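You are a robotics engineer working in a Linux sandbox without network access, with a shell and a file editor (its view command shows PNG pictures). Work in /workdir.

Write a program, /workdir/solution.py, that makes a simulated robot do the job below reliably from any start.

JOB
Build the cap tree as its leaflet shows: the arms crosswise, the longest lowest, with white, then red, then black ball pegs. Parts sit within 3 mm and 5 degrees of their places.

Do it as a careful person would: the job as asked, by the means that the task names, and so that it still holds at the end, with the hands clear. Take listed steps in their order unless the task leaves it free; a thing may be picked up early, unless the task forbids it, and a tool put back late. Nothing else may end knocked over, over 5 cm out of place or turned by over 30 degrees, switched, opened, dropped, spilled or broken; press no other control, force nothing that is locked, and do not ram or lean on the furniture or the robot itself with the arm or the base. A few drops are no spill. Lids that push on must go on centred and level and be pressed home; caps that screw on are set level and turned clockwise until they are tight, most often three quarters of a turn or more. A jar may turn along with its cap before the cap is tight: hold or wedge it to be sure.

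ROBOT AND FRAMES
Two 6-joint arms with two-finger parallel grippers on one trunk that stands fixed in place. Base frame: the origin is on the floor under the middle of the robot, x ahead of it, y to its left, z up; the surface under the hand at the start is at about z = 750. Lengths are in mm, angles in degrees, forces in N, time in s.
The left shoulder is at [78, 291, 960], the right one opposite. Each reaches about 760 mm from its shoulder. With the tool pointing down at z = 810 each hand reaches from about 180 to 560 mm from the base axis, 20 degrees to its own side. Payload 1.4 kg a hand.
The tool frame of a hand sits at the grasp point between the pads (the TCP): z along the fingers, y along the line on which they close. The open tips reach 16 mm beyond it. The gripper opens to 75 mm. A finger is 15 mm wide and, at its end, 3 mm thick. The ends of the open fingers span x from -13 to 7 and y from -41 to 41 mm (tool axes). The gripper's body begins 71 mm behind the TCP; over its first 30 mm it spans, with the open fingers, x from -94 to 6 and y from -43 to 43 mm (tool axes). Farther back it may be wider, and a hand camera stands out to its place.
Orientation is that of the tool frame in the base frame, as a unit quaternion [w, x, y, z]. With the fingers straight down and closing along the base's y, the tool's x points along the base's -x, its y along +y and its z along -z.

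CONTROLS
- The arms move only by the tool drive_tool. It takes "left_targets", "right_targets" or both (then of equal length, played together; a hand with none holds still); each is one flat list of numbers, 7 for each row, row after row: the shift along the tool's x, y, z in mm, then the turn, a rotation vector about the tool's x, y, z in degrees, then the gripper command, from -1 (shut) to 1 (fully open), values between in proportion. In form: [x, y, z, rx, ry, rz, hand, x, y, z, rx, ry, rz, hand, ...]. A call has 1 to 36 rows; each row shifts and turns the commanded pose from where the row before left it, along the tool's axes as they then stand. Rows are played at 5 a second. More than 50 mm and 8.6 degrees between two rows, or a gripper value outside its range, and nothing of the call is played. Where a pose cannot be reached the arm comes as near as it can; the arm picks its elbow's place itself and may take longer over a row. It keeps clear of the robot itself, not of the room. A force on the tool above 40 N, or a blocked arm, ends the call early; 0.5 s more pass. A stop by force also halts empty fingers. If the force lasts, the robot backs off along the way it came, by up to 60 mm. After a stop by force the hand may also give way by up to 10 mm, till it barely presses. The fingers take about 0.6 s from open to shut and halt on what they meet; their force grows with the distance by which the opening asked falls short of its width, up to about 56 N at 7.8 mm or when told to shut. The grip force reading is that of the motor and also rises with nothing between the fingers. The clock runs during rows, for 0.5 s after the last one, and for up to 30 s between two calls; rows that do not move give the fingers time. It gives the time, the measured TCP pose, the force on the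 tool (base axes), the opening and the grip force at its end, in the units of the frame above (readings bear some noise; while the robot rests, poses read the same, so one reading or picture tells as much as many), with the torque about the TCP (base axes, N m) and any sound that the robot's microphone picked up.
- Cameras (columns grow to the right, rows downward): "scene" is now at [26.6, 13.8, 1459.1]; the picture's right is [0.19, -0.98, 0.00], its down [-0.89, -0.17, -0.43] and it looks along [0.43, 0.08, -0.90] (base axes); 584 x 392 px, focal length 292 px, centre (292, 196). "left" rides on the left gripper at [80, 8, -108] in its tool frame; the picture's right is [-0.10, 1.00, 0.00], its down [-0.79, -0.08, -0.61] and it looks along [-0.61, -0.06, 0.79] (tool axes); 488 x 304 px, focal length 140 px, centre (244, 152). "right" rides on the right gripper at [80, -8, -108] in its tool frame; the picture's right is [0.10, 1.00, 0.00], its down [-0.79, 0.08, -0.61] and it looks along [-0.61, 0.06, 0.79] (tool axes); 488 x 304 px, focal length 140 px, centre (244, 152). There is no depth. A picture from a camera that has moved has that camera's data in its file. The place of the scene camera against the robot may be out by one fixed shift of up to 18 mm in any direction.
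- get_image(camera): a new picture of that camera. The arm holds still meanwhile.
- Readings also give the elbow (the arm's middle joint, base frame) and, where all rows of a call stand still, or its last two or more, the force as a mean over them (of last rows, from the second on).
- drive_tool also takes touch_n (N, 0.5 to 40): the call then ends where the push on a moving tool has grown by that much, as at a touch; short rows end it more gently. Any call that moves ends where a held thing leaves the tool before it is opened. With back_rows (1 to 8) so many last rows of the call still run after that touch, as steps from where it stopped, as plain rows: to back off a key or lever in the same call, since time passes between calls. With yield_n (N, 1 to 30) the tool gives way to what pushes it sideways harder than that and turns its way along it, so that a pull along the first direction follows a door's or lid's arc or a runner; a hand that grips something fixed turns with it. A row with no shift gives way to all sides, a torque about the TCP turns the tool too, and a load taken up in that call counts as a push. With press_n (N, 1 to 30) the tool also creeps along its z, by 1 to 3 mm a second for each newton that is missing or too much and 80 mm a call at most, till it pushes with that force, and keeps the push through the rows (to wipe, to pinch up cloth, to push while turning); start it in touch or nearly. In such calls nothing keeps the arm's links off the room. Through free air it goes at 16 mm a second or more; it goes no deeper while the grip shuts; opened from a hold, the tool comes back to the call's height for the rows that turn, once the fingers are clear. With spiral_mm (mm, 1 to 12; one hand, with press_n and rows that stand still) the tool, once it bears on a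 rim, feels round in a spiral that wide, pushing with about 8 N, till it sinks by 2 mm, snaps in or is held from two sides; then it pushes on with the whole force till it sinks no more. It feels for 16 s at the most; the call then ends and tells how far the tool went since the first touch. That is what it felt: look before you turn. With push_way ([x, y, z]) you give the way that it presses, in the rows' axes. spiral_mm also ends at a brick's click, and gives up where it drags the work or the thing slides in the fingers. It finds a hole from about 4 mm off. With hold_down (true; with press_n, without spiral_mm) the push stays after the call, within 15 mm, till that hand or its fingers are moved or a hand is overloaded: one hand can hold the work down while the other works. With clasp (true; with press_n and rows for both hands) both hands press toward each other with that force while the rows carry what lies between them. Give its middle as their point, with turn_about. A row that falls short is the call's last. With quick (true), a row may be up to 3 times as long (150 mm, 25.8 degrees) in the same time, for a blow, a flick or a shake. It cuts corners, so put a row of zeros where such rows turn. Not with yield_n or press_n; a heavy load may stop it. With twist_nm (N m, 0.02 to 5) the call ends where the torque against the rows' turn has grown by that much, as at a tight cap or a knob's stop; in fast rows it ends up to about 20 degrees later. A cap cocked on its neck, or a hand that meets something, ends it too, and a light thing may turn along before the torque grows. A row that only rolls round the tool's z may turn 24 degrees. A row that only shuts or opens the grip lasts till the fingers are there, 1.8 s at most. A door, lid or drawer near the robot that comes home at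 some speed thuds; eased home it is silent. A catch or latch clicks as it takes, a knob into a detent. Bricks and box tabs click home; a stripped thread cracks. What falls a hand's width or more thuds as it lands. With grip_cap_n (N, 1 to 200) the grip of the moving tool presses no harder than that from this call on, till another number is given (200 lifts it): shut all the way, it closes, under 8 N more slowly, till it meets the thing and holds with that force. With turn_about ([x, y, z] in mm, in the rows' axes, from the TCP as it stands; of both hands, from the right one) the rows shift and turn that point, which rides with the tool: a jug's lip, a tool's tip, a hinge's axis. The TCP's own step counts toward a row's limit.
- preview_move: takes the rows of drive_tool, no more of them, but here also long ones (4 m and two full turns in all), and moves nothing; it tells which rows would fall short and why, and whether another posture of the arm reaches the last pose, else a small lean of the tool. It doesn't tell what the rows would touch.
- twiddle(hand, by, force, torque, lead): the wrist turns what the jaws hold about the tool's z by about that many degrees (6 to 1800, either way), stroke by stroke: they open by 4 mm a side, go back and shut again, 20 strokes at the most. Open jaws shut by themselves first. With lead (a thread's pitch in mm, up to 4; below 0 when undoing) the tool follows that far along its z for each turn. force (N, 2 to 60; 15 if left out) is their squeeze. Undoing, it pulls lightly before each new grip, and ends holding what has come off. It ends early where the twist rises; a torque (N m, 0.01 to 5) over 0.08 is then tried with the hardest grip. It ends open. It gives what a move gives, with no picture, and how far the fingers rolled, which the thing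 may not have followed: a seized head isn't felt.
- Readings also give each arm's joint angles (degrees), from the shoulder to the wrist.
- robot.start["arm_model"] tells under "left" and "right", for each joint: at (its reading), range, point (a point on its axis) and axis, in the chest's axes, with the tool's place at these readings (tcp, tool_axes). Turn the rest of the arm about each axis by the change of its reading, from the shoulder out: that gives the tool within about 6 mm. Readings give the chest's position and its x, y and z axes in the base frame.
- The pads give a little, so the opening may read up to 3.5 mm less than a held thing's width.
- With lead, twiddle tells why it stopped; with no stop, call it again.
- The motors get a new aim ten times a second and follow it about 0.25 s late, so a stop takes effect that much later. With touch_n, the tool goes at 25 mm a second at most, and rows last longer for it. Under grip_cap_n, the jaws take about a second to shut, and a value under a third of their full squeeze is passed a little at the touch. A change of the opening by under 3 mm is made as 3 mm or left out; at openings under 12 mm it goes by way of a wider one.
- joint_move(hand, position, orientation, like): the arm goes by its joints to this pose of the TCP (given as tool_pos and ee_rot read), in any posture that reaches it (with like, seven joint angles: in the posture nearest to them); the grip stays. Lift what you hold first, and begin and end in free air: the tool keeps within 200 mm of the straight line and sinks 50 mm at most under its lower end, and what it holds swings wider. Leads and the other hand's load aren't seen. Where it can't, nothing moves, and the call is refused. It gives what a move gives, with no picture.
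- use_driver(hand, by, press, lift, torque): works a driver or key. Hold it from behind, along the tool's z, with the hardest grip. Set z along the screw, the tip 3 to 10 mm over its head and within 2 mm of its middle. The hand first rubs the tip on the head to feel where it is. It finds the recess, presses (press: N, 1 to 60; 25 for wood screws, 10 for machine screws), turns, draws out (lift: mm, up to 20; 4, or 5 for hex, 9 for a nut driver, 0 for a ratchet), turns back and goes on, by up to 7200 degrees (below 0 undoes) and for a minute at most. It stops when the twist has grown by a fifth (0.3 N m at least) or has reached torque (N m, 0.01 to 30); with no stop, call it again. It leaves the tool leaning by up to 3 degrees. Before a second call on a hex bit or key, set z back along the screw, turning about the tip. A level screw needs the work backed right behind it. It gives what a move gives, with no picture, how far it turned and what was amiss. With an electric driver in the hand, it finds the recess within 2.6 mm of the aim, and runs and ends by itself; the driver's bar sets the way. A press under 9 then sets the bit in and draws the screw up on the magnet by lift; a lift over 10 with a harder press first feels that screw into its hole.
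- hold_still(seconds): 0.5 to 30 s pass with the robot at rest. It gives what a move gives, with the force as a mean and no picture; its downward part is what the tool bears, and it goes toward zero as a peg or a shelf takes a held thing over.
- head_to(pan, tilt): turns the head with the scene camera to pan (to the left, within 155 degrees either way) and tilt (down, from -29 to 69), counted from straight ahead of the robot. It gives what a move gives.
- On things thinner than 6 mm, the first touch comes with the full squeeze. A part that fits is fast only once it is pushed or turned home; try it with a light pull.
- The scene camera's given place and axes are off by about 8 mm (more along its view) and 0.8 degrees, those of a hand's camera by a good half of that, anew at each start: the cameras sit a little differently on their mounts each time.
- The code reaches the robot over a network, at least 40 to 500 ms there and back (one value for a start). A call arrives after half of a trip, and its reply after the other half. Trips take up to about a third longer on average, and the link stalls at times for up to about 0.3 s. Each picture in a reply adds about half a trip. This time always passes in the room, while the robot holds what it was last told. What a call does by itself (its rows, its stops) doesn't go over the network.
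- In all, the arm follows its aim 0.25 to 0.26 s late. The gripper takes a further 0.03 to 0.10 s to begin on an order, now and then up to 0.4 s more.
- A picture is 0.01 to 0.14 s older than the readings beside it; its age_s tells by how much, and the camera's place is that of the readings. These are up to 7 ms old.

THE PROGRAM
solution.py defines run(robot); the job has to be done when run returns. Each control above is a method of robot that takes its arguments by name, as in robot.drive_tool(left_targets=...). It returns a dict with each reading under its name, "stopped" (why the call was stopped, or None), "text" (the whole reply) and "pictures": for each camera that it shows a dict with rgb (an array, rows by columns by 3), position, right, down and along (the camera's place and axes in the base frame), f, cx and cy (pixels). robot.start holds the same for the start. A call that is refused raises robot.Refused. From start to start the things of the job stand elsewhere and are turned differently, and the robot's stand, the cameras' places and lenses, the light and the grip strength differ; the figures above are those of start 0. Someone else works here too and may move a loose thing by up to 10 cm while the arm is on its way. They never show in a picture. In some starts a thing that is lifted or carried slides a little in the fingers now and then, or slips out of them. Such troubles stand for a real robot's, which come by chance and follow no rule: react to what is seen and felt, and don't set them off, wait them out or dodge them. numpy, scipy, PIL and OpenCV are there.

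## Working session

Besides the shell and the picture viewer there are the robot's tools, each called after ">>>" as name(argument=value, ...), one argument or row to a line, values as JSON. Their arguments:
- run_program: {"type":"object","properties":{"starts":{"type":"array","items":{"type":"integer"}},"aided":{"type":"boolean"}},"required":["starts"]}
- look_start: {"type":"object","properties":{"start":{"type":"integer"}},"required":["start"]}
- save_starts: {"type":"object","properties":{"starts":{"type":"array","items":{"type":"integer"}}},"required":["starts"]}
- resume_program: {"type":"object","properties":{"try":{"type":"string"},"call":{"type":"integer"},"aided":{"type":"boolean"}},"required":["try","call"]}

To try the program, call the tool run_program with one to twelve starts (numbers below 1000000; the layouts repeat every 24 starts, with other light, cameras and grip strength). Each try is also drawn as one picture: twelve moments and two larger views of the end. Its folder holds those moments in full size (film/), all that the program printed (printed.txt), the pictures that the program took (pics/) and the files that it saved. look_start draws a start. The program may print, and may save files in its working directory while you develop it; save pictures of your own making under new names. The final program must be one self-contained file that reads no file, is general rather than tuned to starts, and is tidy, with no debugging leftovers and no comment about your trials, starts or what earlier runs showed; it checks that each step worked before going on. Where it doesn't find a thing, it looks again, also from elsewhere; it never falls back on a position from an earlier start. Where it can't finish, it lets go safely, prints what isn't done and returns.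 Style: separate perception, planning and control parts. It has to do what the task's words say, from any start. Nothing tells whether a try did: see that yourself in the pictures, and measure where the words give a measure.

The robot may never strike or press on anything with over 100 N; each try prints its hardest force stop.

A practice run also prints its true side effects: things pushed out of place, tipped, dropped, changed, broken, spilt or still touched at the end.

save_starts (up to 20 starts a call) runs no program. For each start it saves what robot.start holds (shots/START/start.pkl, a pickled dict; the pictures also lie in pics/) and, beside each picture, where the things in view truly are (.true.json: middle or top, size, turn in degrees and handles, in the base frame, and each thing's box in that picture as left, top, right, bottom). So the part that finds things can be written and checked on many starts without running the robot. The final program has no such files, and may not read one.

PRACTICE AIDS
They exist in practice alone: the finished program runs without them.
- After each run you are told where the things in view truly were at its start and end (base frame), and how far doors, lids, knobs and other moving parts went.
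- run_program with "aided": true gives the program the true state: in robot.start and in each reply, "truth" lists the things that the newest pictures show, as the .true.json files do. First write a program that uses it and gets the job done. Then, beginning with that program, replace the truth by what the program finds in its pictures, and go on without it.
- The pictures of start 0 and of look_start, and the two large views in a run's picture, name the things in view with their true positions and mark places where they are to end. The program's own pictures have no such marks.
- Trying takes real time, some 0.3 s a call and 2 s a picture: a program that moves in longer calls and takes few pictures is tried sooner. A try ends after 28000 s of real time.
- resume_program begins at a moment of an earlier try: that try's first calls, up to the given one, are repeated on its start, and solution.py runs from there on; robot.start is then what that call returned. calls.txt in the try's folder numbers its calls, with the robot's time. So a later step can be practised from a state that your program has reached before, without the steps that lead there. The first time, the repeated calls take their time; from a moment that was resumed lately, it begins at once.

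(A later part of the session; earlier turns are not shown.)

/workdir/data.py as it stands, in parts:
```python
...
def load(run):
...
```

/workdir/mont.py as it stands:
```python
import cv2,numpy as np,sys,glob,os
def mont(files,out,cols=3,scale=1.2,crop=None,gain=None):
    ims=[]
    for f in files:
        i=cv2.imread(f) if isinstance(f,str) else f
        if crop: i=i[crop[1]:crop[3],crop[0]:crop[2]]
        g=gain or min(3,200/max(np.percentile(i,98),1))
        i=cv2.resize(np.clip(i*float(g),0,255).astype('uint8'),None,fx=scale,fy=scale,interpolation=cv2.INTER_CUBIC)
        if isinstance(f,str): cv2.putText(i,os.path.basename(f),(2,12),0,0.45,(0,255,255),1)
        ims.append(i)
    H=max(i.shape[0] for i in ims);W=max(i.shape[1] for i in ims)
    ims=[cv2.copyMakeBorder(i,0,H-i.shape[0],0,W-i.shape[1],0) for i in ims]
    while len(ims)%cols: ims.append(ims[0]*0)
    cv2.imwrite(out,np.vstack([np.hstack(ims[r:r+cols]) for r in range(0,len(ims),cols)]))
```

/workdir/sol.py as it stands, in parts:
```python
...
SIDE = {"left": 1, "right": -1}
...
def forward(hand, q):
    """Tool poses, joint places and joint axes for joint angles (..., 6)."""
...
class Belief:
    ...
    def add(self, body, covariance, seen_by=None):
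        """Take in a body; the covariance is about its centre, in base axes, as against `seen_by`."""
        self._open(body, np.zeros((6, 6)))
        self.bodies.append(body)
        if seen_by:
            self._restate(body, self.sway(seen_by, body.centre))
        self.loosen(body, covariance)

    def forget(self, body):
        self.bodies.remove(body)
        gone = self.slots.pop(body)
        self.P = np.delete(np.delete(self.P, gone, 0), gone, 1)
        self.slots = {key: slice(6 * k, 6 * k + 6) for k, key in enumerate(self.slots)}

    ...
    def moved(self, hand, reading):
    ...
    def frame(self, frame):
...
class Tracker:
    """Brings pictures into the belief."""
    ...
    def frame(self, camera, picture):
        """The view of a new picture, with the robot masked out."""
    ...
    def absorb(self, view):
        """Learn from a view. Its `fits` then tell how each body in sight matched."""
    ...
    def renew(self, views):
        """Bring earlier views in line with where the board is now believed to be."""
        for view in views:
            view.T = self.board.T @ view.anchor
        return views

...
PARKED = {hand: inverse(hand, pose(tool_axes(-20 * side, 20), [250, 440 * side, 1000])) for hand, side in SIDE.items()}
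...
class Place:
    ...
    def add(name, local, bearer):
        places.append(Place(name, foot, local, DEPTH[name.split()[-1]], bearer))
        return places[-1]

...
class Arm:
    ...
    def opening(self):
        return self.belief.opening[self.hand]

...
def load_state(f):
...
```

View /workdir/v/a.png

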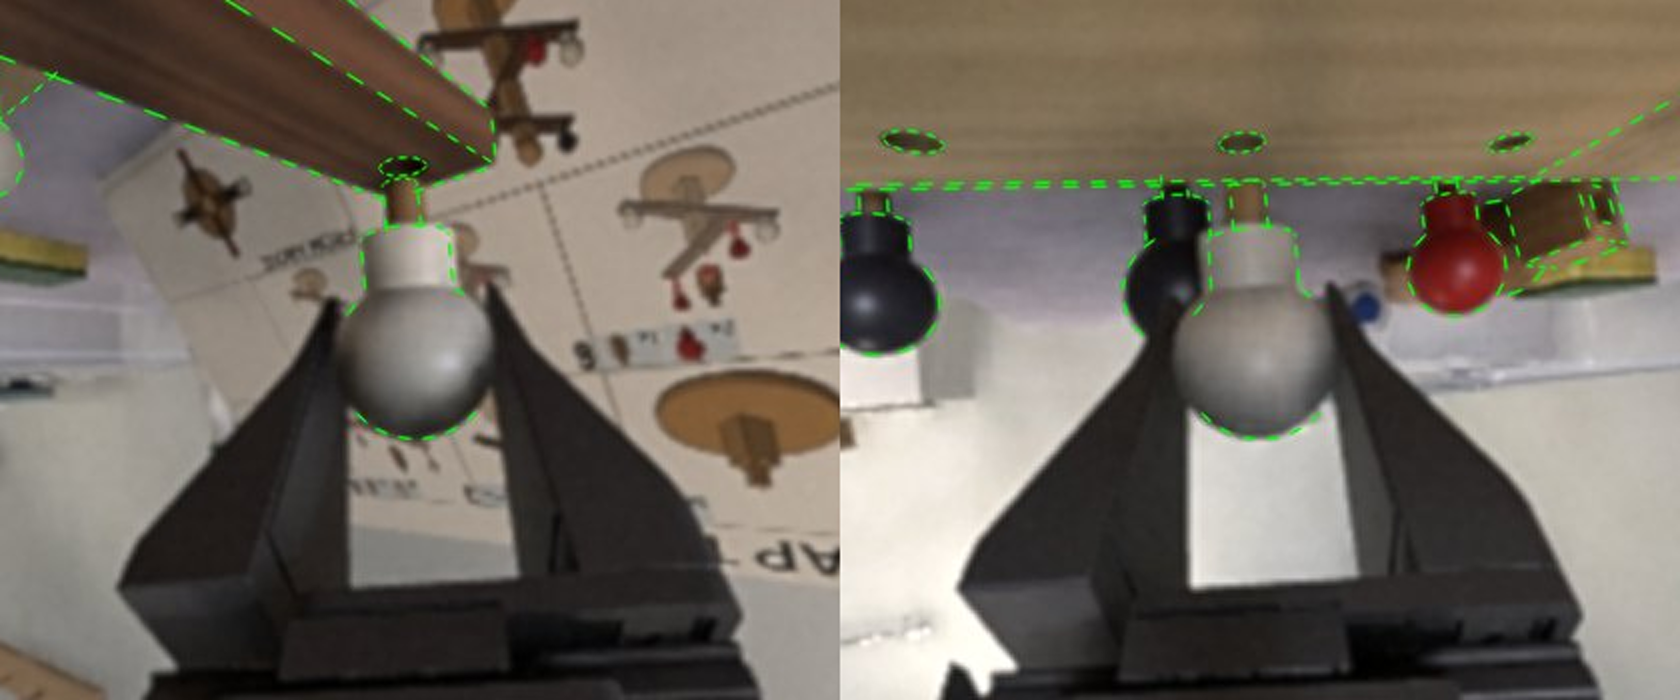

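```bash
cd /workdir && python3 - <<'E'
import json,glob
from collections import Counter
C=Counter()
for s in range(24):
    seen=set()
    for f in glob.glob('/workdir/shots/%d/pics/*.true.json'%s):
        T=json.load(open(f));T=T if isinstance(T,list) else T['things']
        for t in T:
            if t['name'] in('ball peg',) and tuple(t['centre']) not in seen: seen.add(tuple(t['centre']));C[t['tilt'],t['centre'][2]]+=1
print(sorted(C.items()))
E
grep -B14 -m1 "TROUBLE the white peg is not seen" runs/016_start0/log.txt | cut -c1-170; grep -E "^MOVE white|confirm.*white|held white|ready white" runs/016_start6/log.txt | head -5| cut -c1-170; grep -E "^MOVE white|confirm.*white|held white" runs/016_start{7,1}/log.txt | cut -d: -f2 | cut -c1-170
```

```text
[((0, 780.0), 28), ((0, 788.0), 49), ((0, 790.0), 55), ((55, 770.0), 1), ((73, 766.0), 11)]
   confirm q0.72 c0.60 white peg [ 305.6 -160.5  800.1] tilt 0 err [ 0.8 -0.6  0.5  0.   0.5]
play left 3 {} lag [-1.1 -1.1 -0.7 -0.2  0.  -0. ] F [-1.7  4.   1.1] gap 55.80 False
play left 1 {} lag [-1.1 -1.2  0.6 -0.2  0.2  0.1] F [ 1.7 -1.  -0.8] gap 55.80 False
play left 1 {} lag [-1.9  0.1 -0.4 -0.2  0.1 -0.1] F [-0.9  0.  -0.3] gap 55.80 False
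play left 3 {} lag [-1.4  0.1  0.1 -0.2  0.1 -0. ] F [-0.2  1.9 -0.3] gap 36.00 False
play left 3 {} lag [-0.  -0.4  0.9 -0.4  0.   0.1] F [-0.9  1.2 -1.2] gap 36.00 False
look 41 left t394 reg 0.75 bb:75/94 tt:78/82 rp:75/41 bp:95/97
   recapture white peg here 12.4 0.72 best 13.4 0.72 c0.45 [ 0.9  0.7  0.6 -1.8  0.1 -0.2] False
   held white peg [ 304.9 -159.4  824.2] tilt 0 err [ 0.8 -0.7  0.7  0.   0.2]
play left 20 {} lag [-0.5  0.1 -0.2 -0.2 -0.  -0.2] F [ 1.  -1.   0.6] gap 36.00 False
look 42 left t400 reg 0.72 bb:76/76 la:78/83 bb:49/98 rp:82/74 rp:71/31 bp:88/84
   recapture white peg here 0.0 0.00 best 0.0 0.00 c0.00 [0. 0. 0. 0. 0. 0.] False
   in hand q0.00 c0.00 [0. 0. 0. 0. 0. 0.] False
   recapture white peg here 0.0 0.00 best 0.2 0.43 c0.00 [  4.4  10.4 -26.8  -5.6 -23.9   9.4] False
TROUBLE the white peg is not seen in the hand
MOVE white peg [ 409.4 -247.1  802.4] left cost 1.1 direct griptilt 50 op 55 z [ 19. -74. -64.] [ 65. -40. -64.]
   confirm q0.85 c0.93 white peg [ 409.  -247.   802.4] tilt 0 err [-5.2  0.9  0.9 -0.   0.6]
   confirm q0.79 c0.72 white peg [ 408.7 -246.9  802.4] tilt 0 err [ 7.7 52.9  2.9  0.   0.4]
   held white peg [ 408.  -247.7  825. ] tilt 0 err [-5.   0.1 -0.6 -0.  -0.3]
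   ready white peg off [-0.2  0.4 14.7  0.1  0.   0. ] bt 0.3 true 0 relerr [-2.2  0.8  1.5  1.3 -1.9]
MOVE white peg [ 470.4 -191.9  800.3] left cost 1.3 direct griptilt 51 op 55 z [ 60. -50. -62.] [ 51. -60. -62.]
   confirm q0.68 c0.53 white peg [ 470.5 -191.8  800.3] tilt 0 err [ 4.6 -1.7  0.7  0.   0.4]
   confirm q0.81 c0.14 white peg [ 470.3 -191.7  800.3] tilt 0 err [ 4.6 -1.6  0.7  0.   0.5]
   held white peg [ 469.4 -189.9  820.9] tilt 0 err [ 5.2 -0.6  0.3  0.   0.2]
MOVE white peg [ 549.1 -233.6  792.4] right cost 0.0 direct griptilt 29 op 55 z [ 29. -41. -87.] [ 43.  25. -87.]
   confirm q0.62 c0.78 white peg [ 548.2 -233.8  792.4] tilt 0 err [ 5.6 -0.4  0.8  0.   0.3]
   confirm q0.54 c0.63 white peg [ 549.  -233.8  792.5] tilt 0 err [ 5.6 -0.3  0.9  0.   0.5]
   held white peg [ 550.2 -233.2  816.5] tilt 0 err [ 5.3 -0.2  0.9  0.   0.5]
MOVE white peg [331.1   4.6 792.2] left cost 0.4 direct griptilt 40 op 55 z [ 28. -58. -77.] [ 53. -35. -77.]
   confirm q0.78 c0.91 white peg [331.9   4.5 792.1] tilt 0 err [-0.5 -1.2  0.5 -0.   0.5]
   confirm q0.77 c0.87 white peg [332.    4.5 792. ] tilt 0 err [-0.4 -1.1  0.5 -0.   0.6]
   held white peg [331.6   5.1 815.5] tilt 0 err [ 0.4 -1.6 -0.  -0.   0.9]
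MOVE white peg [ 474.8 -156.8  792.2] right cost 0.0 direct griptilt 29 op 55 z [ 26. -41. -87.] [ 27.  42. -87.]
   confirm q0.66 c0.84 white peg [ 474.3 -157.3  792.3] tilt 0 err [ 0.8 -1.6  0.7  0.   0.8]
   confirm q0.67 c0.84 white peg [ 474.4 -157.4  792.3] tilt 0 err [ 1.  -1.5  0.8  0.   0.7]
   held white peg [ 474.2 -157.4  815.3] tilt 1 err [ 1.7 -1.5  0.7  0.   0.3]
```

```bash
cd /workdir && grep -E "^MOVE" runs/016_start0/log.txt | sed -n 4,7p | cut -c1-170; python3 - <<'E'
import cv2,numpy as np
from mont import mont
mont(['runs/016_start0/o042_left.jpg','runs/016_start2/o111_right.jpg','runs/016_start2/o112_scene.jpg','runs/016_start2/o005_right.jpg'],'v/a.png',2,0.85,gain=1)
E
grep -E "cands|take in|TROUBLE" runs/016_start2/log.txt | head -36 | cut -c1-250
```

```text
MOVE white peg [ 244.6 -176.5  800.2] left cost 0.1 direct griptilt 29 op 55 z [-32. -38. -87.] [ 17. -47. -87.]
MOVE white peg [ 305.3 -160.7  800.1] left cost 0.0 direct griptilt 29 op 55 z [ -9. -48. -87.] [-32. -38. -87.]
MOVE white peg [206.9  73.4 951.6] left cost 3.6 stop [246.9 -46.4 760. ] t0 griptilt 29 op 55 z [-32. -36. -88.] [-42. -25. -87.]
MOVE white peg [247.4 -46.3 802. ] right cost 0.0 direct griptilt 29 op 55 z [  8.  51. -85.] [ 32.  39. -86.]
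   cands medium arm(484,364,764 t3) 0.56 0.94 36; long arm(483,298,765 t5) 0.64 0.86 38; short arm(482,232,766 t6) 0.61 0.84 24; foot(471,82,821 t0) 0.56 0.42 -1;
   cands foot(471,82,821 t0) 0.56 0.42 -1;
   take in 0.75 medium arm [484.8 364.1 765.1] tilt 0 err [12.8 23.1  0.1  1.   0. ]
   take in 0.75 long arm [483.8 298.4 765.1] tilt 0 err [12.8 22.4  0.1  0.8  0. ]
   take in 0.72 short arm [482.4 232.7 765.1] tilt 0 err [12.4 21.7  0.1  0.2  0. ]
   cands red peg(488,-80,801 t0) 0.76 0.74 16; black peg(531,-173,799 t0) 0.63 0.85 17; red peg(343,-156,800 t0) 0.72 0.76 13; block(632,115,801 t0) 0.66 0.78 23; white peg(590,-117,800 t0) 0.73 0.63 13; foot(487,85,818 t0) 0.69 0.55 41; white peg(72
   cands top(604,-211,797 t0) 0.42 0.60 7; white peg(721,-35,775 t65) 0.47 0.48 0; white peg(722,14,772 t74) 0.48 0.41 -1; block(591,-398,770 t78) 0.35 0.52 6; white peg(365,326,782 t72) 0.44 0.41 0; black peg(381,-245,773 t60) 0.40 0.44 0; white peg
   take in 0.75 red peg [488.6 -81.  801.9] tilt 0 err [2.4 0.1 0.3 0.  0.4]
   take in 0.74 red peg [ 343.2 -156.8  801.9] tilt 0 err [ 2.  -2.7  0.3 -0.   0. ]
   take in 0.72 block [632.5 115.1 799.9] tilt 0 err [-1.7  1.2 -0.1 -1.   0. ]
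   take in 0.68 white peg [ 590.5 -117.2  799.9] tilt 0 err [ 3.3  1.9  0.3 -0.   0.3]
   take in 0.62 foot [487.6  85.5 818.9] tilt 0 err [-1.6  1.6 -0.1  3.   0. ]
   cands black peg(533,-170,799 t0) 0.61 0.89 27;
   take in 0.75 black peg [ 533.  -170.9  799.9] tilt 0 err [6.5 1.  0.3 0.  0.4]
   cands top(605,-209,798 t1) 0.51 0.69 31;
   take in 0.60 top [ 605.8 -209.1  797.9] tilt 0 err [ 6.9  2.  -0.1  1.4  0. ]
   cands white peg(717,17,769 t68) 0.49 0.51 2; white peg(704,-40,782 t41) 0.55 0.34 -9;
   cands block(590,-390,766 t87) 0.47 0.46 4;
   cands black peg(380,-238,779 t49) 0.46 0.44 -4;
   cands white peg(292,-229,792 t1) 0.48 0.57 28; white peg(724,21,769 t74) 0.53 0.36 -14; white peg(359,334,774 t82) 0.49 0.39 -2; white peg(559,359,787 t81) 0.47 0.39 -3; white peg(334,258,771 t73) 0.45 0.38 -2; white peg(725,-99,770 t70) 0.50 0.30
   cands block(476,195,793 t101) 0.39 0.28 -24;
   cands white peg(293,-229,792 t0) 0.65 0.73 19;
   take in 0.69 white peg [ 293.2 -229.7  791.9] tilt 0 err [ 5.6 -4.9  0.4  0.   0.2]
   cands block(477,182,792 t75) 0.39 0.32 -14; block(688,186,779 t104) 0.27 0.34 -13;
TROUBLE not found: block, black peg
   cands black peg(375,-235,791 t0) 0.43 0.66 13; black peg(98,465,765 t90) 0.59 0.45 -1; block(594,-391,769 t75) 0.36 0.51 4; black peg(124,442,792 t0) 0.45 0.24 -6;
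   cands black peg(369,-230,777 t83) 0.35 0.42 -1;
   cands block(592,-390,771 t96) 0.44 0.33 -15;
   cands black peg(99,463,764 t78) 0.61 0.49 0; black peg(124,443,792 t0) 0.44 0.26 -5; block(510,193,798 t1) 0.38 0.23 -33;
   cands block(513,196,813 t0) 0.36 0.24 -33; block(556,-308,766 t90) 0.31 0.27 -58;
   cands black peg(121,425,794 t0) 0.31 0.34 -3;
   cands block(453,188,775 t88) 0.49 0.29 -17; black peg(112,428,801 t0) 0.36 0.40 -1;
TROUBLE not found: block, black peg
   cands black peg(375,-236,790 t25) 0.46 0.65 14; block(589,-384,774 t86) 0.32 0.61 6; black peg(147,-462,769 t84) 0.51 0.35 -4; black peg(150,-435,794 t0) 0.51 0.32 -1; black peg(105,408,769 t71) 0.38 0.37 -3; block(480,220,795 t84) 0.41 0.34 -16; 
   cands black peg(376,-235,790 t0) 0.56 0.79 23;
   take in 0.68 black peg [ 376.7 -236.   791.9] tilt 0 err [ 6.8 -3.6  0.4 -0.   0.8]
```

View /workdir/v/a.png

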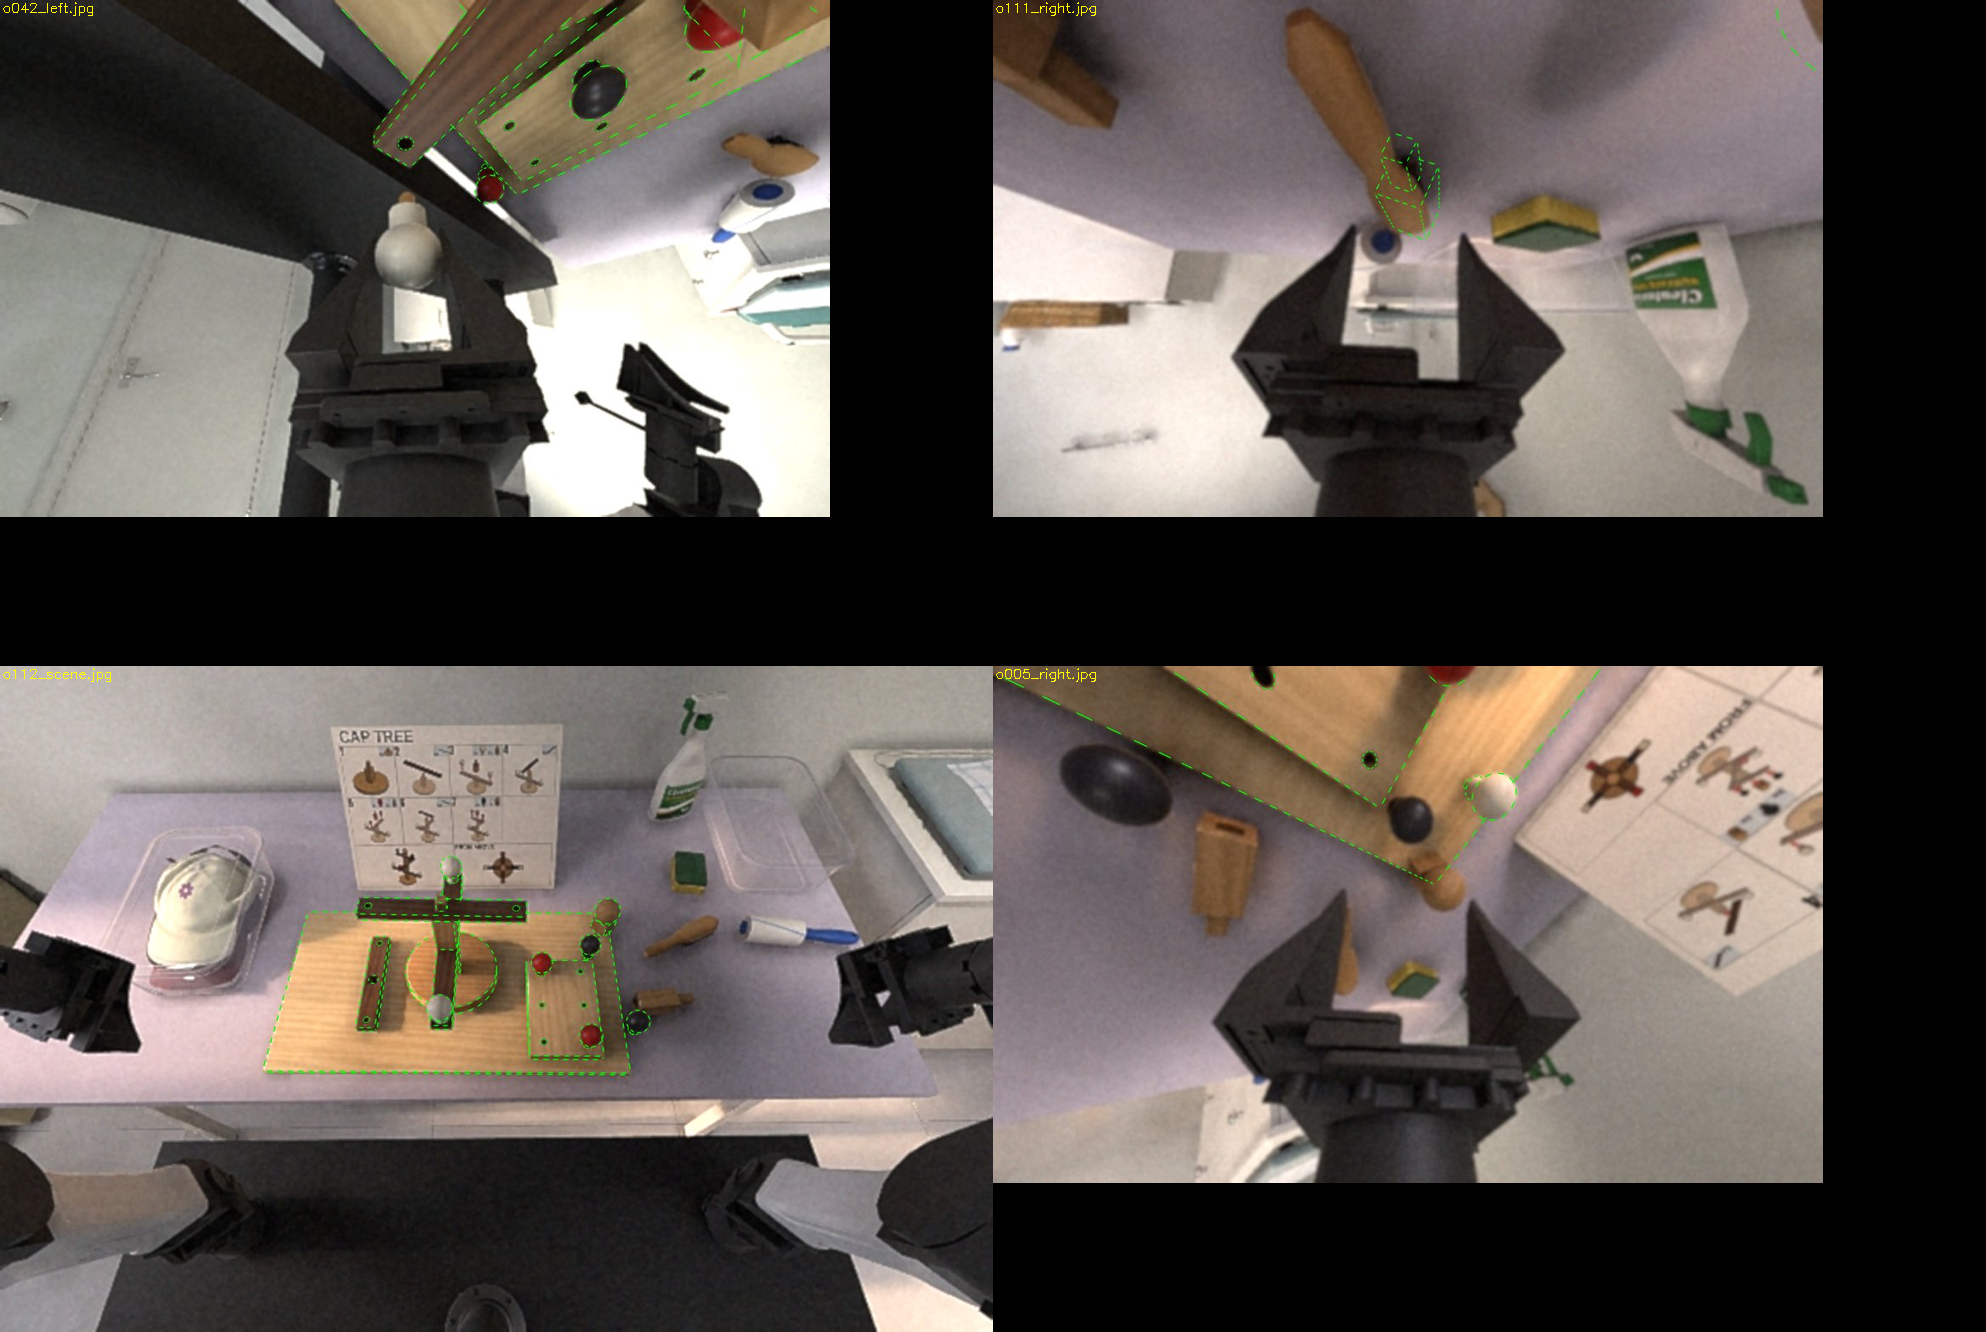

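```bash
cd /workdir && ls runs/016_start2/pics | head -8 && cat > rp.py <<'E'
"""replay helpers: pictures of a run with the belief of a saved state"""
from sol import *
import json,glob,pickle
from PIL import Image
def pictures(run):
    out=[]
    for f in sorted(glob.glob('/workdir/runs/%s/pics/*.png'%run)):
        if f.split('/')[-1][:3]=='000': continue
        j=json.load(open(f[:-4]+'.json'));out.append((f[:-4].split('_')[-1],f,j))
    return out
def picture(entry):
    c,f,j=entry
    return c,dict(j,rgb=np.array(Image.open(f))[...,:3])
def replay(run,state,numbers,keep=lambda b:True):
    B,C,S,places=load_state('/workdir/runs/%s/state%s.pkl'%(run,state));tr=Tracker(B);tr.finger_fits=dict.fromkeys(SIDE,9);P=pictures(run);views=[]
    for b in B.bodies[::-1]:
        if not keep(b): B.forget(b)
    for n in numbers:
        c,p=picture(P[n])
        for h in SIDE:
            B.opening[h]=75
            if h!=c: B.moved(h,forward(h,PARKED[h])[0])
        views.append(tr.absorb(tr.frame(c,p)))
    return B,tr,tr.renew(views)
COL={'board':(120,200,230),'table':(200,150,170),'timber':(0,140,255),'walnut':(30,50,110),'white':(255,255,255),'red':(0,0,255),'black':(0,0,0)}
def classes(v): return np.uint8(sum(v.shares[k][...,None]*np.array(c) for k,c in COL.items())+(1-sum(v.shares.values()))[...,None]*np.array([0,160,0]))
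E
cat runs/016_start2/pics/00[1-3]*_scene.json | head -c 600; ls runs/016_start2/*.pkl | head -4
```

```text
000_left.json
000_left.png
000_right.json
000_right.png
000_scene.json
000_scene.png
005_scene.json
005_scene.png
runs/016_start2/states1.pkl
runs/016_start2/states10.pkl
runs/016_start2/states11.pkl
runs/016_start2/states12.pklcat: 'runs/016_start2/pics/00[1-3]*_scene.json': No such file or directory
```

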